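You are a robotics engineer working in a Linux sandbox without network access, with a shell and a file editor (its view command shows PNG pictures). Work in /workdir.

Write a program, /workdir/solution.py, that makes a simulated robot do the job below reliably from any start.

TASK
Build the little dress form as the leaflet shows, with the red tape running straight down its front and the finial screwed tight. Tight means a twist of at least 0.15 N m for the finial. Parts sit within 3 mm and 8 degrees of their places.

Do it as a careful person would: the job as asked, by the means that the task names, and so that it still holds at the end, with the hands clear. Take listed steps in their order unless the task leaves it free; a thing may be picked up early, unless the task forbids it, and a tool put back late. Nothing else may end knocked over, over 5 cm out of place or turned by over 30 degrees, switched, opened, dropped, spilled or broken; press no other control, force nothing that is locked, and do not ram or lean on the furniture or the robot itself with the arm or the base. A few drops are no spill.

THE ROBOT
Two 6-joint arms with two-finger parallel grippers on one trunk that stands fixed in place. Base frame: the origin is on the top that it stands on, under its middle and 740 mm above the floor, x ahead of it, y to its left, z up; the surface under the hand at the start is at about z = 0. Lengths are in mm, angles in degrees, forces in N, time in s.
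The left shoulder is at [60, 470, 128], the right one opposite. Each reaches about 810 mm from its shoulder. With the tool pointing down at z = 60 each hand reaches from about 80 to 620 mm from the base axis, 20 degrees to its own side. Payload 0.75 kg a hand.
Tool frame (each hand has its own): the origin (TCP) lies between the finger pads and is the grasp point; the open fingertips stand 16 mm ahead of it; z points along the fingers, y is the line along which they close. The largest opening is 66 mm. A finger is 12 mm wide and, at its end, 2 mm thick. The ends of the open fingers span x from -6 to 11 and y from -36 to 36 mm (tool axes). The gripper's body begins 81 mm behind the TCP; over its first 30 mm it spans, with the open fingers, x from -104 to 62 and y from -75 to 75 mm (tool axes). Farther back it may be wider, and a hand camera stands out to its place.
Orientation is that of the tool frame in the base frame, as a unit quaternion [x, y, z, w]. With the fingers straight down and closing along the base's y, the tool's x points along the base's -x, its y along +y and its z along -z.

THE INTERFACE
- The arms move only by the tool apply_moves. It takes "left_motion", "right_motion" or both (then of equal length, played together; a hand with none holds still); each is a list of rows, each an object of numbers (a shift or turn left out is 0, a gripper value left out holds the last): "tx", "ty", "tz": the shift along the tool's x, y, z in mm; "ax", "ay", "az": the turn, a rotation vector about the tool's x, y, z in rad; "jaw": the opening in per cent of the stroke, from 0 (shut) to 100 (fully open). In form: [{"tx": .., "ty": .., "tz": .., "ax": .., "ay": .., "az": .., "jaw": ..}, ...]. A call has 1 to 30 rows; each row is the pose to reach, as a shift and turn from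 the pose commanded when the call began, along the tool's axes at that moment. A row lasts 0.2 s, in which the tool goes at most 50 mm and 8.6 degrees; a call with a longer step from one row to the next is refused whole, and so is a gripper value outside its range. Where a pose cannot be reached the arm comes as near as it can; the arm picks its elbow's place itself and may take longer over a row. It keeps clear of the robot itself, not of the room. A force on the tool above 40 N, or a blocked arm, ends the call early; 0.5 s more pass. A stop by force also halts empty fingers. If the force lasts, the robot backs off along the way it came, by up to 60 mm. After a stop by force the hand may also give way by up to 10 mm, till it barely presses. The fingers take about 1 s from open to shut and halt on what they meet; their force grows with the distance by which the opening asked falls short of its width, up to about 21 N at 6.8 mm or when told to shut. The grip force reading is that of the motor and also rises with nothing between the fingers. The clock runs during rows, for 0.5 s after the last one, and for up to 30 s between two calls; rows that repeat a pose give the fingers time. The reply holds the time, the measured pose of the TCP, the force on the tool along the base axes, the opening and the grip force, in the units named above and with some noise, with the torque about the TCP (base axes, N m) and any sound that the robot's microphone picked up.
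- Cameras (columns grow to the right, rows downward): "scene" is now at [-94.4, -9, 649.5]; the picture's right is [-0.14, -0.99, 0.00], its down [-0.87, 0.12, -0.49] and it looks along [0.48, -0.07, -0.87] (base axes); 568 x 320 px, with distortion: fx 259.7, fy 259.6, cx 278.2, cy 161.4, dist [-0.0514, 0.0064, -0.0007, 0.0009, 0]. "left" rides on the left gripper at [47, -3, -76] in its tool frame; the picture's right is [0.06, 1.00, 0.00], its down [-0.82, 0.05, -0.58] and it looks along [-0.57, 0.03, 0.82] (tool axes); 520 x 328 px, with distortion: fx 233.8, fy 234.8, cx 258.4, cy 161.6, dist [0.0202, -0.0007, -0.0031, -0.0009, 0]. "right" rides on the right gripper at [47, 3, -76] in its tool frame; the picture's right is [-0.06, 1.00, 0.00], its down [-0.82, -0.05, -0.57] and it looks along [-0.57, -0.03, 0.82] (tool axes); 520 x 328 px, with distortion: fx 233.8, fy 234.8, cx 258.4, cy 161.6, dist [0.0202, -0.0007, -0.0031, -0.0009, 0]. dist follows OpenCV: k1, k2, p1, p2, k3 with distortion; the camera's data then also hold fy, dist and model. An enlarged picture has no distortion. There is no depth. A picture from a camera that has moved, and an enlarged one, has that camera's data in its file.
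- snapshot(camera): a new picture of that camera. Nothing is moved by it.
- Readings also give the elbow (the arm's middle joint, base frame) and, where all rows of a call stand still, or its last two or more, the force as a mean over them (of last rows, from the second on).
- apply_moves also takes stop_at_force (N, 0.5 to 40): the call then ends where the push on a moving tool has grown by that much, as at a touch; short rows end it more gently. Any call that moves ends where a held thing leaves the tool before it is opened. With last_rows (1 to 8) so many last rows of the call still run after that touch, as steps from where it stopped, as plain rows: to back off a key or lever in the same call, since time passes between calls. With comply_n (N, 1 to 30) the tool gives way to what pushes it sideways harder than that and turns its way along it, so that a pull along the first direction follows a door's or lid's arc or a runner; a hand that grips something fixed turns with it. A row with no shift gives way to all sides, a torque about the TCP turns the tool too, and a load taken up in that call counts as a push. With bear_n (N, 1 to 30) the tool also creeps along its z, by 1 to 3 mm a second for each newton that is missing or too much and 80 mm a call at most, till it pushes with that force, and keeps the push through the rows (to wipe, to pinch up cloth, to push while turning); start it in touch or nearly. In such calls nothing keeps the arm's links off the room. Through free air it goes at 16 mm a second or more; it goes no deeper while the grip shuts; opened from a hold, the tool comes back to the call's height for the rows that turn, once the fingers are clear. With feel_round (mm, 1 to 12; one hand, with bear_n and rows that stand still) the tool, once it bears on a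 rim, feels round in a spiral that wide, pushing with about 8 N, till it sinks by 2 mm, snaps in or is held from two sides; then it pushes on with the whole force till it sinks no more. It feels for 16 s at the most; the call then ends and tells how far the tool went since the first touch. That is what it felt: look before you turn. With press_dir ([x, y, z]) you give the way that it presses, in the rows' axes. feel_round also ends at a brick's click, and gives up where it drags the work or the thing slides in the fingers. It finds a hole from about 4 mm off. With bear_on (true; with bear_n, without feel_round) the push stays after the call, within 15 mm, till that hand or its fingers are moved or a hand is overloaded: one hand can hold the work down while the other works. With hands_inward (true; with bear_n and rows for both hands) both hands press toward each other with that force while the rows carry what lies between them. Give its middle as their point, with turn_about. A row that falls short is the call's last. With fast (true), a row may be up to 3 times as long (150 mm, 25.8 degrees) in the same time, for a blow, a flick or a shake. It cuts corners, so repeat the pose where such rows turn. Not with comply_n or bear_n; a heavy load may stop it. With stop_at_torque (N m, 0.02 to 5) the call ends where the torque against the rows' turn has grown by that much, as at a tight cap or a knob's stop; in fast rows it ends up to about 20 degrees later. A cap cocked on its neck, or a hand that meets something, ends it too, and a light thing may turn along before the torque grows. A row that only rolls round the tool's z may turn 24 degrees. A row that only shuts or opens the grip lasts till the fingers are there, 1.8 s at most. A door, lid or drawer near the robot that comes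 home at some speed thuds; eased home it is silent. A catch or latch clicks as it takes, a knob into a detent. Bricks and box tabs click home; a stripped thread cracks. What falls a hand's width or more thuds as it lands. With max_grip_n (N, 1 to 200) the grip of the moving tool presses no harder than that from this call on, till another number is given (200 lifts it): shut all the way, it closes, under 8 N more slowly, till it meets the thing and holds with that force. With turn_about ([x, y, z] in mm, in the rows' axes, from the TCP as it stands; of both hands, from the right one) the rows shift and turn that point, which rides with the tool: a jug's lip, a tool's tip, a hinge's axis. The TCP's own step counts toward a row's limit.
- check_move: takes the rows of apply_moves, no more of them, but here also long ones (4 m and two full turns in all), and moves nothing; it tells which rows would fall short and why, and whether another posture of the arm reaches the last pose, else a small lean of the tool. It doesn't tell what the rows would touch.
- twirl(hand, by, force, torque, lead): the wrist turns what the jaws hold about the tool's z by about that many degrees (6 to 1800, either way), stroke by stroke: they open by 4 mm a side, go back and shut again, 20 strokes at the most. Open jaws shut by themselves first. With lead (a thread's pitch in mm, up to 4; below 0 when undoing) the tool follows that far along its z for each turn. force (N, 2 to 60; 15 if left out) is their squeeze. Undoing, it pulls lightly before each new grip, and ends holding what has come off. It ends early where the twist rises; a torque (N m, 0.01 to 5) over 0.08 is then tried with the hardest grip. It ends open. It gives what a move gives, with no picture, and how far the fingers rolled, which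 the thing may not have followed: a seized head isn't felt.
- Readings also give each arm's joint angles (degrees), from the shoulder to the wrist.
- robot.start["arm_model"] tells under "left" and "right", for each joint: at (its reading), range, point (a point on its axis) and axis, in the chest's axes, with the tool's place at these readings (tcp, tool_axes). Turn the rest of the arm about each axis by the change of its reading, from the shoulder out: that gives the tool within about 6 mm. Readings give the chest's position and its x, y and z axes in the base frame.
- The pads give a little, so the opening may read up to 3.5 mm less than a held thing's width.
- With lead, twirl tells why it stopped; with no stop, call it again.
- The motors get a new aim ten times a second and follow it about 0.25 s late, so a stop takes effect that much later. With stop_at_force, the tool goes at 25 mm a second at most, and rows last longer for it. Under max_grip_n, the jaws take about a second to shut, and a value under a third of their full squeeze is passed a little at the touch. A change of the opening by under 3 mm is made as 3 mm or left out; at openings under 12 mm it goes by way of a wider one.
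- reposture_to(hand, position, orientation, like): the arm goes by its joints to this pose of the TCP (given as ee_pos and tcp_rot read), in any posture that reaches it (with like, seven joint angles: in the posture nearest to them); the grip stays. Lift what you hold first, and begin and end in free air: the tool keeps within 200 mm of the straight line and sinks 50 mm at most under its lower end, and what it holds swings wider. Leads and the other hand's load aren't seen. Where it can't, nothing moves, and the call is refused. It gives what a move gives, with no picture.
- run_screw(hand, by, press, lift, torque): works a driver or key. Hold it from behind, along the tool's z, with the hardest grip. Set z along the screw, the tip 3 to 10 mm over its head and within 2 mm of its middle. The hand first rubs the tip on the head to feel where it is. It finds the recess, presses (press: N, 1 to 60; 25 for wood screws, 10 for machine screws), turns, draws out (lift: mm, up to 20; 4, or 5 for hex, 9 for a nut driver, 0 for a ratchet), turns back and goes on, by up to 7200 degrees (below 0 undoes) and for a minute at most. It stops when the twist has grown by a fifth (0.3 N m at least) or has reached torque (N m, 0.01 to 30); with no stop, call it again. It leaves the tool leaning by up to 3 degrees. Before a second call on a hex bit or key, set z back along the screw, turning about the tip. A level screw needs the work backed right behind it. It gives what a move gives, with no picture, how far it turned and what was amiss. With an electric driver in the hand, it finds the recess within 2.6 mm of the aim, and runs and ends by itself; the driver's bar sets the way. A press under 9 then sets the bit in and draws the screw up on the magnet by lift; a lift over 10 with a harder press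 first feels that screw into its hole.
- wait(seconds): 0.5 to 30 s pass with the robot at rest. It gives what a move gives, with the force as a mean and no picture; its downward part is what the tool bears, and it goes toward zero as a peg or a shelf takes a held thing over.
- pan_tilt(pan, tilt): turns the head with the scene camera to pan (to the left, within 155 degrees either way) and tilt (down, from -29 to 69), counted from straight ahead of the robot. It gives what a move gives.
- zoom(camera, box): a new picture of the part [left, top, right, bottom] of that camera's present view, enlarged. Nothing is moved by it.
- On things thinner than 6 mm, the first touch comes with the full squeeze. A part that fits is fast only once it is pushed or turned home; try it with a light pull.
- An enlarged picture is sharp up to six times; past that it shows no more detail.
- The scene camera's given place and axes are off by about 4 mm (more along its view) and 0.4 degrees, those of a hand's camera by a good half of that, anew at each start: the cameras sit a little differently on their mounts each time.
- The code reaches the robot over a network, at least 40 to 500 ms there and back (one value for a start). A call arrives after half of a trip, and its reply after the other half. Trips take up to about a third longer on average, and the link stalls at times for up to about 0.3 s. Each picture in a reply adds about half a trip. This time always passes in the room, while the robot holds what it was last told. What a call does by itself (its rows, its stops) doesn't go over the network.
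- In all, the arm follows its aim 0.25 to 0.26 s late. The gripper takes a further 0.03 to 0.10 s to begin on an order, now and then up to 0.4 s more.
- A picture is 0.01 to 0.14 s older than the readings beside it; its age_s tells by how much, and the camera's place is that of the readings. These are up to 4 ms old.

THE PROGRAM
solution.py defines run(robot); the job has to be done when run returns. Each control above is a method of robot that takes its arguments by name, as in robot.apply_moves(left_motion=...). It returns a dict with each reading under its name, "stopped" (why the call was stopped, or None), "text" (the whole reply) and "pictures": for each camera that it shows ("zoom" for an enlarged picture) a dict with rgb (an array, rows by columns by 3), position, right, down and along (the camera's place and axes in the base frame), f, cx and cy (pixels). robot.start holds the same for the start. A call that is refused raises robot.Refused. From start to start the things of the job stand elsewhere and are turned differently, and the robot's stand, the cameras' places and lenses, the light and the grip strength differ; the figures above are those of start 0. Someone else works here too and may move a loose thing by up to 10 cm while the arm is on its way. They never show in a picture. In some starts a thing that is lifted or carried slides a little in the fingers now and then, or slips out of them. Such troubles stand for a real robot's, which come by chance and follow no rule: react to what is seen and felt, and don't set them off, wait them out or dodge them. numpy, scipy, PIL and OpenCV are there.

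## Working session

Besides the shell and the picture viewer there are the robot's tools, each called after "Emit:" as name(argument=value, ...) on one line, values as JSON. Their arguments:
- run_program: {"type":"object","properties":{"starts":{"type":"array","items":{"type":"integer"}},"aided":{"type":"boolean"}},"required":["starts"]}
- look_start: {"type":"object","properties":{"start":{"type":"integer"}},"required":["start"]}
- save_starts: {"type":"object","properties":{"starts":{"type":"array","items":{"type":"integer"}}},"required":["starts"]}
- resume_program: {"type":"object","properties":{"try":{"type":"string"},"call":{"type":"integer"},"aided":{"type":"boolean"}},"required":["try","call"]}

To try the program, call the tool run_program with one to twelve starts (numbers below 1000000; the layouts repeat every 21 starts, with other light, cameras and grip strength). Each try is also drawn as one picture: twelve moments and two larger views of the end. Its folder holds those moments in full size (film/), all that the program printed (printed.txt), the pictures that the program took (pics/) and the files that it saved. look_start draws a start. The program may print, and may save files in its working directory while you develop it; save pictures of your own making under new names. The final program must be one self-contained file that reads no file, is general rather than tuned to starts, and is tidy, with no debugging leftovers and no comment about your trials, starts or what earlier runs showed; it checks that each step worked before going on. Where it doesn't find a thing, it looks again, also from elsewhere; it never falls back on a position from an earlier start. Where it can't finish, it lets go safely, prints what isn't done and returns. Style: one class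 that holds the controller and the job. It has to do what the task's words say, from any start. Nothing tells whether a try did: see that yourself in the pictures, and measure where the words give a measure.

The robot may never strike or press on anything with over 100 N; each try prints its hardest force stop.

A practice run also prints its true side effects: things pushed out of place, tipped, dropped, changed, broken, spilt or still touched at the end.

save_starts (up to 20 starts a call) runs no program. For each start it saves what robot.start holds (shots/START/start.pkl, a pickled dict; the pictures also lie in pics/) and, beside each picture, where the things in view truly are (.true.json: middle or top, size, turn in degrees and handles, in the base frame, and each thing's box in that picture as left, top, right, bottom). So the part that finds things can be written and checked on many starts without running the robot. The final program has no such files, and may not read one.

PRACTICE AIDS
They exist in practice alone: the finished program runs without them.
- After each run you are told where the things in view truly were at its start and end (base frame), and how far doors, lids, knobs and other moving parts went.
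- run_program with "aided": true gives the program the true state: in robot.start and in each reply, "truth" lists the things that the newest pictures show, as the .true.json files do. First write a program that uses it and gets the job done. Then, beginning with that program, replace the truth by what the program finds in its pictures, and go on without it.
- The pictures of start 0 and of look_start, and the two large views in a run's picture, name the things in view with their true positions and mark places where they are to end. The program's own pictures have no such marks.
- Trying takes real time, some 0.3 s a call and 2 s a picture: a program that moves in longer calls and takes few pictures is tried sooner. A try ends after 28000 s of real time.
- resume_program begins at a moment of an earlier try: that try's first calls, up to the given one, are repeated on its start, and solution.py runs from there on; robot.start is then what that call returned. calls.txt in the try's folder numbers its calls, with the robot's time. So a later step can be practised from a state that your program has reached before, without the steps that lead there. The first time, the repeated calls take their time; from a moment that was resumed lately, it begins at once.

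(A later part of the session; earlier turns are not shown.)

```bash
cd /workdir/runs; for d in 056_start120 056_start211 056_start212 056_start213 056_start216; do echo == $d; ls $d | head -20 | tr '\n' ' '; echo; wc -l $d/calls.txt $d/printed.txt 2>/dev/null; tail -n 3 $d/printed.txt 2>/dev/null| cut -c1-200; ls $d/pics 2>/dev/null | tail -n 1; done; cat ../dev/near.sh ../dev/show.sh ../dev/dbg.py ../dev/e10.py; free -m; nproc
```

```text
== 056_start120
log.txt pics printed.txt solution.py v000.jpg 
0 056_start120/printed.txt
0 total
020_zoom.png
== 056_start211
log.txt pics printed.txt solution.py 
0 056_start211/printed.txt
0 total
012_zoom.png
== 056_start212
log.txt pics printed.txt solution.py 
0 056_start212/printed.txt
0 total
013_zoom.png
== 056_start213
log.txt pics printed.txt solution.py 
0 056_start213/printed.txt
0 total
013_zoom.png
== 056_start216
log.txt pics printed.txt solution.py 
0 056_start216/printed.txt
0 total
018_zoom.png
#!/bin/bash
# near misses of a batch
for d in /workdir/runs/$1_start*; do echo "= ${d##*_}: $(grep -c 'dip .* False' $d/log.txt) failed dips [$(grep 'dip .* [3-9] True' $d/log.txt | cut -d' ' -f3,4 | tr '\n' ' ')] $(grep -c CHECK $d/log.txt) checks $(grep -o 'END.*\] \[' $d/log.txt | cut -c1-50)"; grep -E 'SETBACK|STOP|SOUND|REFUSED|PUT|Error' $d/log.txt | sed "s/ \['.*//" | cut -c1-110 | head -${2:-5}; done
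#!/bin/bash
# condensed log of a run
grep -v '^   \[' /workdir/runs/$1/log.txt | cut -c1-${2:-200}


import pickle, time, signal, traceback
np.set_printoptions(precision=2, suppress=True, linewidth=200, legacy='1.25')
TRUE_NAME={'foot':'iron foot','column':'turned column','hem':'hem plate','hip':'hip section','waist':'waist section','bust':'bust section','shoulder':'shoulder section','neck':'neck piece','cap':'neck cap','finial':'finial'}
OY={'hip':-1.75,'bust':2.8,'shoulder':1.0,'waist':-0.3}
FULL_HEIGHT={name: max(o.high[2] for o in SOLIDS[name]) for name in PARTS}
def deg6(s): return np.r_[s[:3],s[3:]/DEG].round(1)
LAST=Record(fit=None,scores=[]); plain_fit=fit_part; plain_like=likeness
def fit_part(view,name,*a):
    f=plain_fit(view,name,*a)
    if f and getattr(view,'measuring',0):
        LAST.fit=Record(name=name,pose=f.pose,share=f.share,count=f.count,surprise=np.inf,at=f.edges.at,solids=[(o,T) for o,_,T in view.solids],balls=view.balls); view.fits.append(LAST.fit)
    return f
def likeness(view,stuff,name,fit,known):
    r=plain_like(view,stuff,name,fit,known); LAST.scores.append((r,name,(view.cam0@fit.pose)[2,2] if hasattr(view,'cam0') else 0)); return r
class Debug(DressFormBuilder):
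    def __init__(s,robot,state=None):
        s.moves=[]; s.states={}; s.pending=[]; s.truth={}; s.views=[]; s.logf=open('log.txt','w'); s.t0=time.time()
        class Tap:
            def __getattr__(_,k):
                a=getattr(robot,k)
                if not callable(a) or isinstance(a,type): return a
                def f(**kw):
                    try: r=a(**kw)
                    except robot.Refused as e: s.ncall+=1; s.say('REFUSED',k,str(e)[:150],[f.name for f in traceback.extract_stack()[-6:-1]]); raise
                    for t in r.get('truth') or []: s.truth[t['name']]=t
                    s.ncall+=1; s.text=r.get('text')
                    if r.get('heard'): s.say('SOUND',r['heard'])
                    if r.get('stopped') and 'torque' not in r['stopped'] or k=='apply_moves' and 'short' in r['text']: s.say('STOP',r['stopped'] or [l for l in r['text'].split('\n') if 'short' in l])
                    return r
                return f
        s.ncall=0
        for t in robot.start.get('truth') or []: s.truth[t['name']]=t
        def made(e,*a): Exception.__init__(e,*a); s.say('SETBACK',*a,[f.name for f in traceback.extract_stack()[-5:-1]])
        Setback.__init__=made
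        if state: s.__dict__.update(state); s.robot=Tap()
        else: super().__init__(Tap())
    def save(s):
        s.states[s.ncall]=pickle.dumps({k:v for k,v in s.__dict__.items() if not callable(v) and k not in ('robot','moves','states','pending','views','logf','t0','lenses','reply')}|{'reply':{k:v for k,v in s.reply.items() if k!='pictures'},'lenses':{c:dict(l,rgb=np.zeros(l['rgb'].shape[:2]+(0,))) for c,l in s.lenses.items()}})
    def send(s,hand,commands,jaw=None,**o):
        a=s.arms[hand]; m=Record(call=s.ncall+1,hand=hand,c0=a.command.copy(),q0=a.q.copy(),rows=np.array(commands),jaw=jaw,load=a.load,who=[f.name for f in traceback.extract_stack()[-5:-1]])
        try: return super().send(hand,commands,jaw,**o)
        finally: m.q=a.q.copy(); m.opening=a.opening; m.force=s.reply[hand+'_force']; m.moment=s.reply[hand+'_moment']; s.moves.append(m)
    def measure(s,view,name):
        view.measuring=getattr(view,'measuring',0)+1
        try: return super().measure(view,name)
        finally: view.measuring-=1
    def learn(s,m,names,noise,limit=np.inf):
        r=super().learn(m,names,noise,limit)
        if limit<99: LAST.fit.surprise=r
        return r
    def track(s,view,name,doubt):
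        A=s.grip_pose(name); n=len(view.fits); r=super().track(view,name,doubt)
        if len(view.fits)>n+1 and view.fits[n].surprise>=30: s.say('TRACK',name,view.camera,r,deg6(between(A,s.grip_pose(name))) if r else '','v%d'%view.n)
        return r
    def read_tape(s,view,name):
        a=s.tape.get(name); h=heading(s.place(name)); super().read_tape(view,name)
        if s.tape.get(name)!=a: s.say('tape',name,s.tape[name],'FLIP'*int(abs(wrap(heading(s.place(name))-h))>1))
    def say(s,*a): s.pending+=[('[%d]'%s.ncall,)+a]
    def out(s,*a): print(*a,file=s.logf,flush=True)
    def take(s,camera,box=None):
        v=super().take(camera,box); v.fits=[]; v.n=len(s.views); v.call=s.ncall; v.tag=getattr(s,'tag','')
        v.cam0=s.camera(camera); v.q={h:s.arms[h].q.copy() for h in HANDS}
        s.views.append(v); s.pending.append(v); s.flush(11); return v
    def flush(s,keep=-1):
        while s.pending and sum(not isinstance(a,tuple) for a in s.pending)>keep:
            a=s.pending.pop(0); s.out(*a) if isinstance(a,tuple) else s.flush1(a)
    def flush1(s,v):
        im=cv2.resize(v.rgb[:,:,::-1],None,fx=2,fy=2,interpolation=cv2.INTER_CUBIC)
        for f in v.fits:
            for p in f.at: cv2.circle(im,tuple(int(x) for x in (p+.5)*32-8),16,(255,0,255) if f.surprise<30 else (0,0,255),-1,cv2.LINE_AA,4)
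        cv2.putText(im,'%d %s %s'%(v.n,v.camera,v.tag),(5,20),0,0.7,(0,255,255),2)
        cv2.imwrite('v%03d.jpg'%v.n,im,[cv2.IMWRITE_JPEG_QUALITY,80])
        s.out('   [%d] v'%v.call,v.n,v.camera,v.tag,' '.join('%s:%.2f/%d/%.0f'%(f.name,f.share,f.count,f.surprise) for f in v.fits))
        v.jpg=cv2.imencode('.jpg',v.rgb,[cv2.IMWRITE_JPEG_QUALITY,95,cv2.IMWRITE_JPEG_SAMPLING_FACTOR,cv2.IMWRITE_JPEG_SAMPLING_FACTOR_444])[1]
        del v.image,v.edge_maps,v.solids,v.rgb
    def dump(s):
        s.say('time',round(time.time()-s.t0)); s.flush(); pickle.dump(s.views,open('views.pkl','wb')); s.save(); pickle.dump(s.states,open('states.pkl','wb')); pickle.dump(s.moves,open('moves.pkl','wb'))
    def told(s,name):
        t=s.truth.get(TRUE_NAME[name],{}); return t.get('centre'),t.get('yaw'),t.get('tilt')
    def est(s,name):
        T=s.place(name); return np.r_[(T@shift(0,-OY.get(name,0),FULL_HEIGHT[name]/2))[:3,3],heading(T)/DEG,np.arccos(min(1,T[2,2]))/DEG].round(1)
    def scores(s):
        r=' '.join('%s:%.2f/%.1f'%(n,c,z) for c,n,z in sorted(LAST.scores,reverse=True)[:4]); LAST.scores.clear(); return r
    def identify(s,camera,point):
        n=len(s.views); super().identify(camera,point)
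        if len(s.views)>n: s.say('identify v%d'%n,point[:2].round(),s.scores())
    def seek_on_stack(s,camera):
        n=len(s.views); super().seek_on_stack(camera)
        if len(s.views)>n: s.say('seek v%d'%n,s.scores())
    def adopt(s,view,name,T):
        super().adopt(view,name,T); s.say('adopt',name,s.est(name) if name in s.stored else None,s.told(name))
    def step(s):
        s.save(); return super().step()
    def advance(s):
        s.tag=PARTS[len(s.stack)]; s.save(); return super().advance()
    def pick(s,name,o):
        s.say('grip',name,o.hand,round(o.cost,1),o.opening,round(np.degrees(np.arccos(-o.grip[2,2]))),'q',(s.posture(o.hand,s.place(name)@o.grip)/DEG).round())
        super().pick(name,o); s.say('held',deg6(between(inv(o.grip),s.grip_pose(name))),s.arms[o.hand].opening)
    def accepts(s,h,T,spare):
        r=super().accepts(h,T,spare)
        if not r: s.say('CHECK',spare,s.text.split('(',1)[-1][:60])
        return r
    def put_down(s,h,onward):
        n=s.arms[h].load; s.say('PUT',n,onward); super().put_down(h,onward); s.say('put',n in s.stored and s.est(n),s.told(n))
    def dip(s,name,hand,attempt):
        r=super().dip(name,hand,attempt); s.say('dip',name,attempt,r,deg6(s.off_seat(name)),s.reply[hand+'_force']); return r
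    def confirm_seated(s,name,hand):
        try: super().confirm_seated(name,hand)
        finally: name in s.stored and s.say('set',name in s.stack,deg6(s.off_seat(name)),s.est(name),s.told(name))
    def calibrate(s,h):
        s.tag='cal'; return super().calibrate(h)
    def tell(s):
        return (' '.join('%s'%(s.told(n)[1],) for n in PARTS[:7]),s.told('shoulder')[0],s.told('finial')) if s.truth else ''
    def pinch(s,p,az):
        super().pinch(p,az); s.felt=[]; s.say('pinch',s.arms[p.hand].opening,s.reply[p.hand+'_grasp_force'],s.top,s.tell())
    def watch_top(s,*a,**k):
        super().watch_top(*a,**k); s.top=np.r_[(s.seat('finial')-s.place('foot'))[:2,3],s.off_seat('finial')[2],s.twist_of('shoulder')/DEG].round(1)
    def run_down(s,p):
        super().run_down(p)
        if s.snug: s.say('snug',round((s.azimuth(p)-p.middle)/DEG),s.off_seat('finial')[2].round(1))
    def twist_felt(s,h):
        r=super().twist_felt(h); s.felt.append(r); return r
    def wrench(s,p):
        s.save(); super().wrench(p); s.say('wrench',np.array(s.felt),s.arms[p.hand].opening)
    def straighten(s,p):
        super().straighten(p); s.say('straight',s.top,s.tell())
    def stroke_plan(s):
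        p=super().stroke_plan(); s.say('plan',p.hand,round(p.lean/DEG),round(p.middle/DEG),round(p.span/DEG)); return p
    def tighten(s):
        s.tag='screw'; s.save(); return super().tighten()
    def recover(s,**a):
        s.tag='recover'; s.save(); return super().recover(**a)
    def build(s):
        super().build()
        s.say('END',s.faults(),np.array(s.torques),len(s.stack)==10 and np.array([s.twist_of(n)/DEG for n in PARTS[1:7]]+[s.off_seat('finial')[2]]).round(1),s.tell())
STATE=None; LIMIT=7000
def too_long(*a): raise TimeoutError('real time limit')
def run(robot):
    signal.signal(signal.SIGALRM,too_long); signal.alarm(LIMIT)
    s=Debug(robot,STATE and pickle.loads(STATE))
    try: work(s)
    except Exception:
        s.say(traceback.format_exc()); print(traceback.format_exc()[-200:])
    finally: signal.alarm(0); s.dump()
def work(s):
    s.build()
               total        used        free      shared  buff/cache   available
Mem:            3984         366        3385          13         486        3617
Swap:              0           0           0
2
```

```bash
cd /workdir/dev; sed -n 118,202p src/c_vision.py; cat src/d_room.py
```

```text
    ray = points / norm(points, axis=1, keepdims=True)
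    along = np.clip(ray @ view.balls[:, :3].T, 0, norm(points, axis=1, keepdims=True))
    miss = norm(along[..., None] * ray[:, None] - view.balls[:, :3], axis=2)
    return seen & (miss > view.balls[:, 3]).all(1)


def blending(view, name, points):
    """Which points of a part, in the camera's frame, are seen against another part of its shade."""
    behind = points * (1 + 120 / norm(points, axis=1, keepdims=True))
    return np.any([hidden_by(solid, place, behind) for owner, solid, place in view.solids
                   if owner not in (None, name) and (owner in DARK) == (name in DARK)], axis=0)


def outline(view, name, T, gap=4):
    """The visible silhouette and creases of a part at pose T in the camera's frame."""
    eye = inv(T)[:3, 3]
    rims, creases = [], []
    for solid in SOLIDS[name]:
        facing = ((eye - solid.points) * solid.normals).sum(1)
        i, j = solid.pairs[facing[solid.pairs].prod(1) < 0].T
        share = (facing[i] / (facing[i] - facing[j]))[:, None]
        both = np.c_[solid.points, solid.normals]
        rims.append(np.c_[both[i] * (1 - share) + both[j] * share, np.ones(len(i))])
        k = solid.creases[facing[solid.creases] > 0]
        across = np.cross(solid.round_way[k], eye - solid.points[k])
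        creases.append(np.c_[solid.points[k], across, np.zeros(len(k))])
    edges = np.vstack(rims + creases)
    edges = edges[visible(view, name, T, edges[:, :3])]
    at = pixels(view, carry(T, edges[:, :3]))
    rim = edges[:, 6] > 0
    apart = rim | (norm(at[:, None] - at[rim], axis=2).min(1, initial=99) > 3)
    keep = np.flatnonzero(apart)[np.unique((at[apart] // gap) @ [1, 4096], return_index=True)[1]]
    points, normals, at = edges[keep, :3], edges[keep, 3:6], at[keep]
    across = (normals @ T[:3, :3].T)[:, :2]
    length = norm(across, axis=1, keepdims=True) + 1e-9
    scale = view.f / carry(T, points)[:, 2]
    slope = normals * scale[:, None] / length
    return Record(points=points, at=at, across=across / length, rim=rim[keep], scale=scale,
                  jacobian=np.c_[slope, np.cross(points, slope)])


def find_edges(view, edges, reach):
    """For each outline point, the offset and strength of the best edge across it."""
    steps = np.arange(-np.ceil(reach) - 2, np.ceil(reach) + 3)
    line = edges.at[:, None] + steps[:, None] * edges.across[:, None]
    along = (edges.across[:, ::-1] * [1, -1])[:, None]
    colours = sum(sample(view.image, line + k * along) for k in (-1.5, 0, 1.5)) / 3
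    shades = tones(colours)
    strength = norm(shades[:, 3:-1] - shades[:, 1:-3], axis=2)
    rise = norm(colours[:, 2:] - colours[:, :-2], axis=2)
    peak = (rise[:, 1:-1] >= rise[:, :-2]) & (rise[:, 1:-1] >= rise[:, 2:])
    score = peak * np.sqrt(np.minimum(strength, 0.6)) * np.exp(-0.75 * (steps[2:-2] / reach) ** 2)
    row, best = np.arange(len(score)), score.argmax(1)
    a, b, c = (rise[row, best + k] for k in range(3))
    offset = steps[2:-2][best] + np.clip(0.5 * (a - c) / np.minimum(a - 2 * b + c, -1e-3), -0.5, 0.5)
    return offset, strength[row, best] * peak[row, best]


def edge_map(view, blur):
    """Edge strength in eight directions."""
    if blur not in view.edge_maps:
        shades = tones(cv2.GaussianBlur(view.image, (0, 0), blur))
        gx, gy = (cv2.Sobel(shades, -1, *order) * blur / 3 for order in ((1, 0), (0, 1)))
        steep = [norm(gx * np.cos(a) + gy * np.sin(a), axis=2) for a in np.arange(8) * np.pi / 8]
        view.edge_maps[blur] = np.clip(np.array(steep) - np.roll(steep, 4, axis=0), 0, 0.3)
    return view.edge_maps[blur]


def search(view, edges, T, doubt):
    """The pose within the doubt about T that lays the outline best on the picture's edges."""
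    random = np.random.default_rng(0)
    root = np.linalg.cholesky(doubt + 1e-12 * np.eye(6))
    some = slice(None, None, max(1, len(edges.points) // 70))
    points = edges.points[some]
    way = np.round(np.arctan2(*edges.across[some].T[::-1]) * 8 / np.pi).astype(int) % 8
    best = np.zeros((1, 6))
    for count, width, blur, keep in ((2500, 1.4, 3.5, 25), (60, 0.3, 2, 6), (100, 0.12, 1.2, 1)):
        draws = np.repeat(best, count, axis=0)
        draws[1:] += width * random.standard_normal(draws[1:].shape)
        steps = draws @ root.T
        moved = points + steps[:, None, :3] + np.cross(steps[:, None, 3:], points)
        at = np.clip(np.round(pixels(view, carry(T, moved))).astype(int), 0, view.size - 1)
        score = edge_map(view, blur)[way, at[..., 1], at[..., 0]].mean(1)
        best = draws[np.argsort(-score * np.exp(-0.006 * (draws ** 2).sum(1)))[:keep]]
    return T @ nudge(root @ best[0])
# ------------------------------------------------------------------ room for the arm
# The arm is a set of balls (x, y, z, radius) on its links; obstacles are upright prisms with
# rounded corners (pose of the middle, half sizes of the flat core, corner radius, half height).
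UPPER_BALLS = np.array([(0, 0, 130, 36), (0, 0, 200, 36), (10, 0, 270, 42), (60, 0, 300, 45)], float)
FORE_BALLS = np.array([(0, 0, 60, 36), (0, 0, 115, 34), (0, 0, 170, 38), (0, 0, 220, 50),
                       (0, 0, 260, 50), (0, 0, 300, 44)], float)
HAND_BALLS = np.array([(0, 0, -158, 40), (0, 0, -118, 36), (0, 28, -93, 31), (0, -28, -93, 31),
                       (0, 55, -93, 31), (0, -55, -93, 31), (-48, 0, -115, 26), (-80, 0, -112, 34),
                       (47, 0, -86, 18)], float)
FINGER_BALLS = np.array([(3, 1, 11, 6), (3, 2, 2, 8), (3, 4, -10, 11), (3, 7, -28, 16),
                         (3, 12, -54, 23)], float)
TIP = np.array([2.9, 0, 16.5])
PAD = TIP - (0, 0, 4)
REACH_OF_ROOM = 660
HEAD_AXIS = -160
BODY_BALLS = len(UPPER_BALLS) + len(FORE_BALLS) + len(HAND_BALLS)


def prism(T, core, radius, half_height):
    return Record(into=inv(T), size=np.array([*core, radius, half_height], float))


def pillar(x, y, radius, height):
    return prism(shift(x, y, height / 2), (0, 0), radius, height / 2)


def part_prisms(name, T):
    found = []
    for solid in SOLIDS[name]:
        a, b, h = (solid.high - solid.low) / 2
        found.append(prism(T @ shift(*(solid.high + solid.low) / 2), (a - min(a, b), 0), b, h))
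    return found


def part_balls(name):
    """Balls that fill a carried part, in its own frame."""
    a, b, _ = SOLIDS[name][0].high
    radius = min(b, BODY_HEIGHT[name] / 2, 12)
    around = np.linspace(0, 2 * np.pi, 8, endpoint=False)
    return np.array([((a - radius) * np.cos(t), (b - radius) * np.sin(t), z, radius + 2)
                     for t in around for z in {radius, BODY_HEIGHT[name] - radius}])


def stand_prisms(shoulders):
    """The head's post and the arms' pedestals."""
    found = [pillar(0, 0, 52, 45), pillar(0, 0, 35, 100),
             prism(shift(-80, 0, 370) @ turn(1, -16.5 * DEG), (0, 0), 20, 300)]
    for x, y, _ in shoulders:
        found += [pillar(x, y, 112, 12), pillar(x, y, 105, 88),
                  prism(shift(x - 130, y, 40), (60, 35), 25, 40)]
    return found


def leaflet_prisms(T):
    sheet = T @ turn(0, -LEAFLET_LEAN) @ shift(z=LEAFLET_LENGTH / 2)
    half = LEAFLET_WIDTH / 2
    return [prism(sheet, (half, 0), 8, LEAFLET_LENGTH / 2), prism(T @ shift(0, 150, 130), (half, 40), 8, 130),
            prism(T @ shift(0, 90, 50), (half, 35), 8, 50)]


def gaps(balls, prisms):
    """Distance of each ball from the nearest prism."""
    into, size = np.array([p.into for p in prisms]), np.array([p.size for p in prisms])
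    local = abs(np.einsum("pij,...j->...pi", into[:, :3, :3], balls[..., :3]) + into[:, :3, 3])
    side = norm(np.maximum(local[..., :2] - size[:, :2], 0), axis=-1) - size[:, 2]
    top = local[..., 2] - size[:, 3]
    distance = np.hypot(np.maximum(side, 0), np.maximum(top, 0)) + np.minimum(np.maximum(side, top), 0)
    return distance.min(-1) - balls[..., 3]


def tool_turn(azimuth, lean):
    """Fingers down, the camera looking toward the azimuth, then leaning that way."""
    return turn(2, azimuth) @ turn(1, -lean) @ FINGERS_DOWN


def upright(T):
    return T[2, 2] > np.cos(20 * DEG)


def top_grips(name, leans):
    """Tool poses in a part's frame that take it from its top: by the tenon or rod, a small part by its body."""
    for azimuth in range(0, 360, 90 if name in TENONED else 15):
        crosswise = name in TENONED and azimuth % 180 > 0
        width = 20 if crosswise else 2 * SOLIDS[name][name not in ROUND].high[1]
        for lean in leans:
            flat = max(abs(lean) - 50, 0) / 8
            tool = (shift(z=GRIP_HEIGHT[name] + 4.7 * abs(np.sin(lean * DEG)) + flat)
                    @ tool_turn(azimuth * DEG, lean * DEG) @ shift(*(0, 0, flat) - TIP))
            yield Record(tool=tool, width=width, cost=abs(lean) / 10 + 2 * crosswise,
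                         kind=(azimuth * (name not in ROUND), lean))


def body_grips(name):
    """Tool poses that take a part across its body, from any side."""
    azimuths = range(0, 360, 15 if name in ROUND + ("column",) else 180)
    for height, azimuth, lean, depth in product(BODY_GRIPS[name], azimuths, range(-180, 180, 10), (2, 7)):
        tool = shift(z=height) @ tool_turn(azimuth * DEG, lean * DEG) @ shift(*(0, 0, depth) - TIP)
        yield Record(tool=tool, width=2 * SOLIDS[name][0].high[1], cost=abs(lean) / 10 - depth / 7, kind=None)


def end_grips(name):
    """Tool poses that take a lying part by its two end faces, which serves only to move it to a better spot."""
    for side, azimuth, lean in product((-90, 90), (0, 180), range(-40, 41, 10)):
        tool = (shift(z=BODY_HEIGHT[name] / 2) @ turn(0, side * DEG) @ shift(z=SOLIDS[name][1].high[1] + 4)
                @ tool_turn(azimuth * DEG, lean * DEG) @ shift(*-TIP))
        yield Record(tool=tool, width=BODY_HEIGHT[name], cost=22 + abs(lean) / 10, kind=None)


def grips(name, standing):
    if standing:
        return [*top_grips(name, range(-30, 31, 10))]
    if name in ROUND:
        return [*body_grips(name)]
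    return [*top_grips(name, range(-80, 81, 10)), *body_grips(name), *end_grips(name)]
```

```bash
cd /workdir/dev; cat src/e_core.py
```

```text
# ------------------------------------------------------------------ the job
# The filter's state. An arm: joint offsets, pedestal pose, camera mount, passing error of the
# tool. The scene camera: mount, passing error. A part: its step from a stored pose.
SLOTS = {"left": np.arange(24), "right": np.arange(24, 48), "scene": np.arange(48, 60)}
SLOTS.update({name: np.arange(6) + 60 + 6 * k for k, name in enumerate(PARTS)})
PASSING = {"left": spread(0.7, 0.7, 0.2, 0.2), "right": spread(0.7, 0.7, 0.2, 0.2),
           "scene": spread(0.3, 0.3, 0.06, 0.06)}
STIRRED = np.array([0.04, 0.12, 0.15, 0.12, 0.12, 0.12]) * DEG
ROW_KEYS = ("tx", "ty", "tz", "ax", "ay", "az")
SIGHT = 18 * DEG
LOOSE, SEATED = spread(3, 3, 5, 5), spread(0.45, 0.1, 0.1, 1.8)


def other_hand(hand):
    return HANDS[hand == "left"]


class Setback(Exception):
    """A step did not work out."""


class DressFormBuilder:
    def __init__(self, robot):
        self.robot = robot
        start = robot.start
        chest = pose(np.array(start["chest axes"]).T, start["chest position"])
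        self.arms = {}
        self.x = np.zeros(60 + 6 * len(PARTS))
        self.P = np.zeros((len(self.x), len(self.x)))
        for hand in HANDS:
            shoulder = carry(chest, np.array(start["arm_model"][hand]["point"][1]))
            self.arms[hand] = Record(shoulder=shoulder, q=None, parked=None, load=None, width=0.0,
                                     calibrated=False, used=[])
            offsets = np.diag(np.square(np.array([1.2, 0.7, 0.7, 3.5, 3.5, 3.5]) * DEG))
            for k, block in enumerate((offsets, spread(7, 5, 0.5, 0.5), spread(1.8, 1.8, 0.3, 0.3),
                                       PASSING[hand])):
                self.loosen(SLOTS[hand][6 * k:6 * k + 6], block)
        self.loosen(SLOTS["scene"][:6], spread(3.5, 6, 0.35, 0.35))
        self.loosen(SLOTS["scene"][6:], PASSING["scene"])
        self.read(start)
        for hand, arm in self.arms.items():
            arm.mount = inv(forward(arm.shoulder, arm.q)) @ camera_pose(start["pictures"][hand])
            arm.command = arm.q - droop(arm.q)
        self.head = camera_pose(start["pictures"]["scene"])
        self.lenses = start["pictures"]
        self.stored = {}
        self.stack = []
        self.tape = {}
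        self.front = None
        self.failed_grips = []
        self.last_seen = np.zeros(3)
        self.taken_upright = True
        self.snug = self.straight = False
        self.torques = []
        self.furniture = stand_prisms([arm.shoulder for arm in self.arms.values()])
        self.random = np.random.default_rng(0)

    # -------------------------------------------------------------- what is believed
    def read(self, reply):
        self.reply = reply
        for hand, arm in self.arms.items():
            T = pose(quaternion_matrix(reply[hand + "_tcp_rot"]), reply[hand + "_ee_pos"])
            q = backward(arm.shoulder, T)
            if arm.q is not None and abs(q - arm.q).max() > 0.1 * DEG:
                self.forget_passing(hand, np.exp(-norm(q - arm.q) / (60 * DEG)))
            arm.q, arm.opening = q, reply[hand + "_opening"]
        return reply

    def loosen(self, slots, covariance):
        self.P[np.ix_(slots, slots)] += covariance

    def forget_passing(self, name, kept):
        slots = SLOTS[name][-6:]
        self.x[slots] *= kept
        self.P[slots] *= kept
        self.P[:, slots] *= kept
        self.loosen(slots, (1 - kept ** 2) * PASSING[name])

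    def pedestal(self, hand, x):
        return shift(*self.arms[hand].shoulder) @ nudge(x[SLOTS[hand][6:12]])

    def tool(self, hand, x=None, q=None):
        """The true pose of a tool, at its present joint readings or at others."""
        x = self.x if x is None else x
        q = (self.arms[hand].q if q is None else q) + x[SLOTS[hand][:6]]
        return self.pedestal(hand, x) @ forward(np.zeros(3), q) @ nudge(x[SLOTS[hand][18:]])

    def posture(self, hand, T):
        """The joint readings at which a tool truly has pose T."""
        errors = self.x[SLOTS[hand]]
        bare = inv(self.pedestal(hand, self.x)) @ T @ inv(nudge(errors[18:]))
        return backward(np.zeros(3), bare) - errors[:6]

    def camera(self, name, x=None):
        x = self.x if x is None else x
        if name == "scene":
            return self.head @ nudge(x[SLOTS[name][:6]] + x[SLOTS[name][6:]])
        return self.tool(name, x) @ self.arms[name].mount @ nudge(x[SLOTS[name][12:18]])

    def holder(self, name):
        return next((hand for hand in HANDS if self.arms[hand].load == name), None)

    def grip_pose(self, name, x=None):
        """A part's pose in the tool that holds it, else in the base frame."""
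        return self.stored[name] @ nudge((self.x if x is None else x)[SLOTS[name]])

    def place(self, name, x=None):
        T, hand = self.grip_pose(name, x), self.holder(name)
        return T if hand is None else self.tool(hand, x) @ T

    def slopes(self, function, x, names):
        """A function of the state and its derivatives by the errors of the named things."""
        names = set(names) | {self.holder(name) for name in names} - {None}
        value = function(x)
        J = np.zeros((len(value), len(x)))
        for i in np.concatenate([SLOTS[name] for name in names]):
            size = 0.1 if self.P[i, i] > 0.02 else 1e-3
            moved = x.copy()
            moved[i] += size
            J[:, i] = (function(moved) - value) / size
        return value, J

    def learn(self, misfit, names, noise, limit=np.inf):
        """Takes in a measurement whose misfit should be nil, unless it is too surprising."""
        x = self.x
        for _ in range(4):
            value, J = self.slopes(misfit, x, names)
            news = -value - J @ (self.x - x)
            weight = inv(J @ self.P @ J.T + noise)
            gain = self.P @ J.T @ weight
            x, last = self.x + gain @ news, x
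            if abs(x - last)[SLOTS[names[0]][3:6]].max() < 0.3 * DEG:
                break
        surprise = news @ weight @ news
        if surprise < limit:
            rest = np.eye(len(x)) - gain @ J
            self.P = rest @ self.P @ rest.T + gain @ noise @ gain.T + np.diag((0.02 * (x - self.x)) ** 2)
            self.x = x
        return surprise

    def assume(self, name, T, doubt):
        """Starts afresh with a part at pose T."""
        slots = SLOTS[name]
        self.stored[name] = T
        self.x[slots] = self.P[slots] = self.P[:, slots] = 0
        self.loosen(slots, doubt)

    def rebase(self, name, function, names):
        """Gives a part the pose that a function of the state yields, with its doubt carried over."""
        T = function(self.x)
        F = np.eye(len(self.x))
        F[SLOTS[name]] = self.slopes(lambda x: between(T, function(x)), self.x, names)[1]
        self.stored[name], self.x[SLOTS[name]], self.P = T, 0, F @ self.P @ F.T

    # -------------------------------------------------------------- looking
    def finger_poses(self, hand):
        half = self.arms[hand].opening / 2
        return [self.tool(hand) @ shift(3, 0, 0) @ turn(2, side) @ shift(0, half, 0) for side in (0, np.pi)]

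    def take(self, camera, box=None):
        if box is None:
            picture = self.robot.snapshot(camera=camera)["pictures"][camera]
        else:
            picture = self.robot.zoom(camera=camera, box=[int(round(b)) for b in box])["pictures"]["zoom"]
        if camera == "scene":
            self.head = camera_pose(picture)
            self.forget_passing("scene", 0.5)
        view = view_of(picture)
        view.camera = camera
        return view

    def furnish(self, view):
        """Enters in a view what may hide things from its camera."""
        into = inv(self.camera(view.camera))
        view.solids = [(name, solid, into @ self.place(name)) for name in self.stored for solid in SOLIDS[name]]
        view.solids += [(None, FINGER, into @ T) for hand in HANDS for T in self.finger_poses(hand)]
        balls = np.vstack([self.balls(hand, self.arms[hand].q)[:BODY_BALLS]
                           for hand in HANDS if hand != view.camera])
        view.balls = np.c_[carry(into, balls[:, :3]), 0.9 * balls[:, 3]]

    def measure(self, view, name):
        """Fits a part in a view and learns from it: True if found, False if not, None if too little shows."""
        def relative(x):
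            return inv(self.camera(view.camera, x)) @ self.place(name, x)

        expected, names = relative(self.x), (view.camera, name)
        at = pixels(view, expected[:3, 3])
        if expected[2, 3] < 30 or (abs(at - view.size / 2) > view.size).any():
            return None
        self.furnish(view)
        J = self.slopes(lambda x: between(expected, relative(x)), self.x, names)[1]
        fit = fit_part(view, name, expected, J @ self.P @ J.T)
        if fit is None or (fit.count < 15 and len(fit.edges.points) < 30):
            return None
        found = fit.share > 0.55 and self.learn(lambda x: between(fit.measured, relative(x)), names,
                                                fit.covariance + spread(0.08, 0.08, 0.1, 0.1), 30) < 30
        if found and name in TAPED and self.tape.get(name) != "seen":
            self.read_tape(view, name)
        return bool(found)

    def read_tape(self, view, name):
        """Notes where a section's tape is, seen or inferred from a plain side, and turns the belief to match."""
        sides = tape_sides(view, materials(view), name, inv(self.camera(view.camera)) @ self.place(name))
        red = [share is not None and share > 0.6 for share in sides]
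        plain = [share is not None and share < 0.1 and name not in self.tape for share in sides]
        if (red[0] or plain[1]) != (red[1] or plain[0]):
            self.tape[name] = "seen" if any(red) else "inferred"
            if red[1] or plain[0]:
                offset = 2 * np.mean(SOLIDS[name][0].rows[:, 3])
                self.rebase(name, lambda x: self.grip_pose(name, x) @ shift(y=offset) @ turn(2, np.pi), (name,))
                self.loosen(SLOTS[name], spread(1.5, 0.1, 0.1, 1.5))
                self.unstack(name)
                self.measure(view, name)

    def track(self, view, name, doubt):
        """Measures a part that may have shifted by about the doubt."""
        found = self.measure(view, name)
        if found is False:
            self.loosen(SLOTS[name], doubt)
            found = self.measure(view, name)
        return found

    def middle(self, name):
        return carry(self.place(name), middle_of(name))

    def box(self, camera, point, width):
        """The part of a camera's picture that shows so many mm round a point, or None."""
        lens = self.lenses[camera]
        local = carry(inv(self.camera(camera)), np.array(point, float))
        flat = local[:2] / max(local[2], 1)
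        k1, k2 = lens.get("dist", (0, 0))[:2]
        at = [lens["cx"], lens["cy"]] + lens["f"] * flat * (1 + k1 * flat @ flat + k2 * (flat @ flat) ** 2)
        size = np.array(lens["rgb"].shape[1::-1])
        half = size / size[1] * np.clip(lens["f"] * width / 2 / max(local[2], 1), size[1] / 12, size[1] / 2)
        if local[2] < 1 or (abs(at - size / 2) > size / 2 - half[1] / 2).any():
            return None
        at = np.clip(at, half, size - half)
        return [*(at - half), *(at + half)]

    def turn_head(self, point):
        away = np.array(point, float) - self.head[:3, 3]
        pan = np.arctan2(point[1], point[0] - HEAD_AXIS) / DEG
        tilt = np.arctan2(-away[2], np.hypot(away[0], away[1])) / DEG
        self.aim_head(pan, tilt)

    def aim_head(self, pan, tilt):
        self.read(self.robot.pan_tilt(pan=float(np.clip(pan, -150, 150)), tilt=float(np.clip(tilt, 0, 68))))
        return self.take("scene")

    def close_up(self, point, width):
        """An enlarged picture from the head, which turns if it has to."""
        if self.box("scene", point, width) is None:
            self.turn_head(point)
        return self.take("scene", self.box("scene", point, width))

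    # -------------------------------------------------------------- room and routes
    def balls(self, hand, q, opening=None, load=None):
        """The arm as balls in the base frame, for one or many postures; load is (part, grip pose)."""
        half = (self.arms[hand].opening if opening is None else opening) / 2
        finger = FINGER_BALLS + [0, half, 0, 0]
        on_tool = [HAND_BALLS, finger, finger * [1, -1, 1, 1]]
        if load:
            filling = part_balls(load[0])
            on_tool.append(np.c_[carry(load[1], filling[:, :3]), filling[:, 3]])
        found = []
        frames = links(np.zeros(3), q + self.x[SLOTS[hand][:6]])
        for (axes, origin), balls in zip(frames, (UPPER_BALLS, FORE_BALLS, np.vstack(on_tool))):
            centres = np.einsum("...ij,bj->...bi", axes, balls[:, :3]) + origin[..., None, :]
            centres = carry(self.pedestal(hand, self.x), centres)
            found.append(np.concatenate([centres, balls[:, 3:] + 0 * centres[..., :1]], -1))
        return np.concatenate(found, -2)

    def things(self, but=()):
        """The furniture and the parts that are not in a hand."""
        names = [name for name in self.stored if name not in but and not self.holder(name)]
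        return self.furniture + [found for name in names for found in part_prisms(name, self.place(name))]

    def obstacles(self, hand):
        other = other_hand(hand)
        balls = self.balls(other, self.arms[other].q, load=self.load_of(other))
        return self.things() + [prism(shift(*ball[:3]), (0, 0), ball[3] + 10, ball[3] + 10) for ball in balls[1::2]]

    def room(self, hand, q, prisms, opening=None, load=None, table=0.0):
        """The least gap round the arm in each posture; the table counts as so much lower."""
        balls = self.balls(hand, q, opening, load)
        over_table = balls[..., 2] - balls[..., 3] + table
        from_walls = REACH_OF_ROOM - abs(balls[..., :2]).max(-1) - balls[..., 3]
        upper, gripper = balls[..., :len(UPPER_BALLS), None, :], balls[..., None, BODY_BALLS - len(HAND_BALLS):, :]
        folded = norm(upper[..., :3] - gripper[..., :3], axis=-1) - upper[..., 3] - gripper[..., 3]
        return np.minimum(np.min([gaps(balls, prisms), over_table, from_walls], axis=(0, -1)),
                          folded.min((-1, -2)) - 10)

    def load_of(self, hand):
        name = self.arms[hand].load
        return name and (name, self.grip_pose(name))

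    def route(self, hand, goal, margin):
        """Postures that lead to the goal by straight runs of the joints, so far clear of everything; or None."""
        arm, prisms, load = self.arms[hand], self.obstacles(hand), self.load_of(hand)
        ends = np.array([arm.q, goal])
        end_room = np.minimum(self.room(hand, ends, prisms, load=load) - 1.5, margin)
        end_places = links(arm.shoulder, ends)[2][1]

        def free(a, b):
            run = np.linspace(a, b, int(abs(b - a).max() / (1.5 * DEG)) + 2)
            away = norm(links(arm.shoulder, run)[2][1][:, None] - end_places, axis=2)
            needed = np.minimum(margin, (end_room + margin / 100 * away).min(1))
            return (self.room(hand, run, prisms, load=load) >= needed).all()

        if free(*ends):
            return [goal]
        nodes = list(ends)
        for q in ends:
            ways = [(0, 0, up) for up in (30, 70, 130, 200)] + list(self.random.normal((0, 0, 50), 50, (16, 3)))
            nodes += [self.posture(hand, shift(*way) @ self.tool(hand, q=q)) for way in ways]
        for _ in range(150):
            q = ends[0] + self.random.uniform(-0.2, 1.2, 6) * (ends[1] - ends[0])
            q = q + self.random.normal(0, 15 * DEG, 6) * [1, 1, 1, 0.3, 0, 2]
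            q[4] = np.pi - q[1] - q[2] + self.random.uniform(-30, 10) * DEG
            nodes.append(q)
        nodes = np.array(nodes)
        usable = self.room(hand, nodes, prisms, load=load) >= margin
        nodes = nodes[(usable & [within_limits(q) for q in nodes]) | (np.arange(len(nodes)) < 2)]
        cost = norm((nodes[:, None] - nodes) * [1.5, 1.5, 1, 0.5, 0.5, 0.3], axis=2) + 0.1
        checked = set()
        for _ in range(400):
            length, parents = dijkstra(cost, indices=1, return_predecessors=True)
            if np.isinf(length[0]):
                break
            path = [0]
            while path[-1] != 1:
                path.append(parents[path[-1]])
            for leg in zip(path, path[1:]):
                if leg not in checked and not free(nodes[leg[0]], nodes[leg[1]]):
                    cost[leg] = cost[leg[::-1]] = np.inf
                    break
                checked.add(leg)
            else:
                return list(nodes[path[1:]])

    def widest_route(self, hand, goal):
        """A route with as much room as can be had, and that room."""
        for margin in (20, 20, 11, 5) if self.arms[hand].calibrated else (45, 45):
            stops = self.route(hand, goal, margin)
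            if stops:
                return stops, margin
        return [], 0

    # -------------------------------------------------------------- moving
    def rows(self, hand, commands):
        """Joint commands as rows, whose rotation vectors run on smoothly beyond half a turn."""
        arm, steps = self.arms[hand], [np.zeros(6)]
        for q in commands:
            step = between(forward(arm.shoulder, arm.command), forward(arm.shoulder, q))
            if norm(step[3:] - steps[-1][3:]) > np.pi:
                step[3:] *= 1 - 2 * np.pi / norm(step[3:])
            steps.append(step)
        return [dict(zip(ROW_KEYS, step.tolist())) for step in steps[1:]]

    def accepts(self, hand, T, spare):
        """Whether a way leads to pose T and the robot, which keeps clear of itself, goes there with mm to spare."""
        poses = [T @ shift(z=-60), T @ shift(z=-30)]
        poses += [shift(*spin(2, k * np.pi / 3) @ (spare, 0, -spare / 2)) @ T for k in range(6)]
        run = [self.posture(hand, T) for T in poses]
        lead = np.linspace(self.arms[hand].q, run[0], 20)[1:-1]
        rows = self.rows(hand, [q - droop(q) for q in (*lead, *run)])
        self.park(other_hand(hand))
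        verdict = self.robot.check_move(**{hand + "_motion": rows})["text"]
        short = [int(row) for row in re.findall(r"\d+", verdict.split("(")[0])]
        return max(short, default=0) <= len(lead) and bool(self.widest_route(hand, run[0])[0])

    def send(self, hand, commands, jaw=None, **options):
        """Plays joint commands as rows; True if they were ended by the torque that was to end them."""
        arm, rows = self.arms[hand], self.rows(hand, commands)
        if jaw is not None:
            rows = [dict(row, jaw=float(np.clip(jaw / 0.66, 0, 100))) for row in rows]
        reply = self.read(self.robot.apply_moves(**{hand + "_motion": rows}, **options))
        arm.command = commands[-1]
        if reply["stopped"] or "short" in reply["text"]:
            arm.command = arm.q - 0.8 * droop(arm.q)
            if not (reply["stopped"] and "stop_at_torque" in options):
                raise Setback(f"the {hand} arm did not get through: {reply['stopped'] or 'it fell short'}")
        return bool(reply["stopped"])

    def pull(self, hand):
        """How far the command and gravity pull at each joint."""
        arm = self.arms[hand]
        return arm.command + droop(arm.q) - arm.q

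    def revise_command(self, hand, moved):
        """Corrects the believed command, which no reading tells, by where the joints came to rest."""
        arm, pull = self.arms[hand], self.pull(hand)
        limit = play(arm.q)
        true = np.where(abs(moved) > STIRRED, np.sign(moved) * limit, np.clip(pull, -limit, limit))
        arm.command = arm.command + 0.4 * np.clip(true - pull, -0.8 * DEG, 0.8 * DEG)

    def run_joints(self, hand, run, pace, in_air=True, **options):
        """Follows close-set postures, the command leading each joint by its droop and play."""
        arm, pull, commands = self.arms[hand], self.pull(hand), []
        last, moved = arm.q, np.zeros(6)
        if not within_limits(run[-1], -3 * DEG) or abs(np.diff(run, axis=0, prepend=[last])).max() > 20 * DEG:
            raise Setback("a pose is out of reach")
        for q in run:
            step = np.where(abs(q - last) > 0.04 * DEG, q - last, 0)
            last, moved = last + step, np.where(step * moved < 0, 0, moved) + step
            pull = np.where(moved, np.sign(moved) * play(q), pull)
            commands.append(q - droop(q) + pull)
        rows = paced(arm.shoulder, np.array([arm.command] + commands), pace)
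        for first in range(0, len(rows), 30):
            if self.send(hand, rows[first:first + 30], **options):
                return True
        if in_air:
            self.revise_command(hand, np.where(abs(moved) > 0.3 * DEG, moved, 0))
        return False

    def travel(self, hand, goal):
        arm, (stops, margin) = self.arms[hand], self.widest_route(hand, goal)
        if not stops:
            raise Setback("there is no free way for the arm")
        for q in stops:
            self.run_joints(hand, np.linspace(arm.q, q, 60)[1:], 14 if margin < 20 else 30 if arm.load else 42)

    def glide(self, hand, T, pace=8, in_air=True):
        """Moves the tool straight to pose T."""
        origin = self.tool(hand)
        step = between(origin, T)
        run = np.array([self.posture(hand, origin @ nudge(share * step)) for share in np.linspace(0, 1, 21)[1:]])
        if norm(step[3:]) > 60 * DEG:
            raise Setback("the hand would have to turn too far")
        self.run_joints(hand, run, pace, in_air)

    def sweep(self, hand, pose_at, start, end, in_air=False, **options):
        """Takes the tool through the poses for a range of angles; True if the torque ended that."""
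        run = np.array([self.posture(hand, pose_at(angle)) for angle in np.linspace(start, end, 41)[1:]])
        return self.run_joints(hand, run, 42 if abs(end - start) > 1 else 15, in_air, **options)

    def trim(self, hand, point, goal, in_air=True):
        """Shifts the command so that a point of the tool comes nearest to the goal; gives what is left.

        Small turns are not carried out reliably, so there is none. The shift is chosen by its
        mean outcome under the joints' play and the scatter of the motors' aim.
        """
        arm, draw = self.arms[hand], self.random.normal
        now, aim, limit = carry(self.tool(hand), point), forward(arm.shoulder, arm.command), play(arm.q)
        effect = np.array([carry(self.tool(hand, q=arm.q + 1e-3 * unit), point) - now for unit in np.eye(6)]) / 1e-3
        drive = np.array([backward(arm.shoulder, shift(*-0.5 * unit) @ aim) - arm.command for unit in np.eye(3)]) / -0.5
        pulls = self.pull(hand) + draw(0, 0.35, (60, 3)) @ drive + draw(0, 0.03 * DEG, (60, 6))
        pulls = np.vstack([pulls, 2 * self.pull(hand) - pulls])
        best = goal - now
        for width in (2, 0.7, 0.2):
            shifts = best + draw(0, width, (150, 3))
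            pulled = pulls + (shifts @ drive)[:, None]
            miss = now + (pulled - np.clip(pulled, -limit, limit)) @ effect - goal
            best = shifts[np.square(miss * [1, 1, 0.4]).sum((1, 2)).argmin()]
        before = arm.q
        self.send(hand, [backward(arm.shoulder, shift(*share * best) @ aim) for share in (0.6, 1)])
        if in_air:
            self.revise_command(hand, arm.q - before)
        return carry(self.tool(hand), point) - goal

    def lower(self, hand, point, T, rises, clear, give=3.2):
        """Steps a point of the tool down the z axis of pose T until it lags by the give; returns its height.

        Above the clear height it touches nothing.
        """
        for rise in rises:
            lag = self.trim(hand, point, (T @ shift(z=rise))[:3, 3], rise > clear)[2]
            if rise < clear and lag > give:
                break
        return rise + lag

    def relax(self, hand):
        """Takes the pull out of the joints, so that the arm stays put when it lets go."""
        q = self.arms[hand].q
        self.send(hand, [q - droop(q)])

    def set_jaws(self, hand, opening, **options):
        self.send(hand, [self.arms[hand].command] * 2, jaw=opening, **options)

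    def eye_pose(self, hand, point, distance, azimuth, slant):
        """The tool pose whose camera sees the point ahead of the fingers, so far off the vertical."""
        sight = np.array([-np.sin(SIGHT), 0, np.cos(SIGHT)])
        spot = self.arms[hand].mount[:3, 3] + distance * sight
        return shift(*point) @ tool_turn(azimuth, slant - SIGHT) @ shift(*-spot)
```

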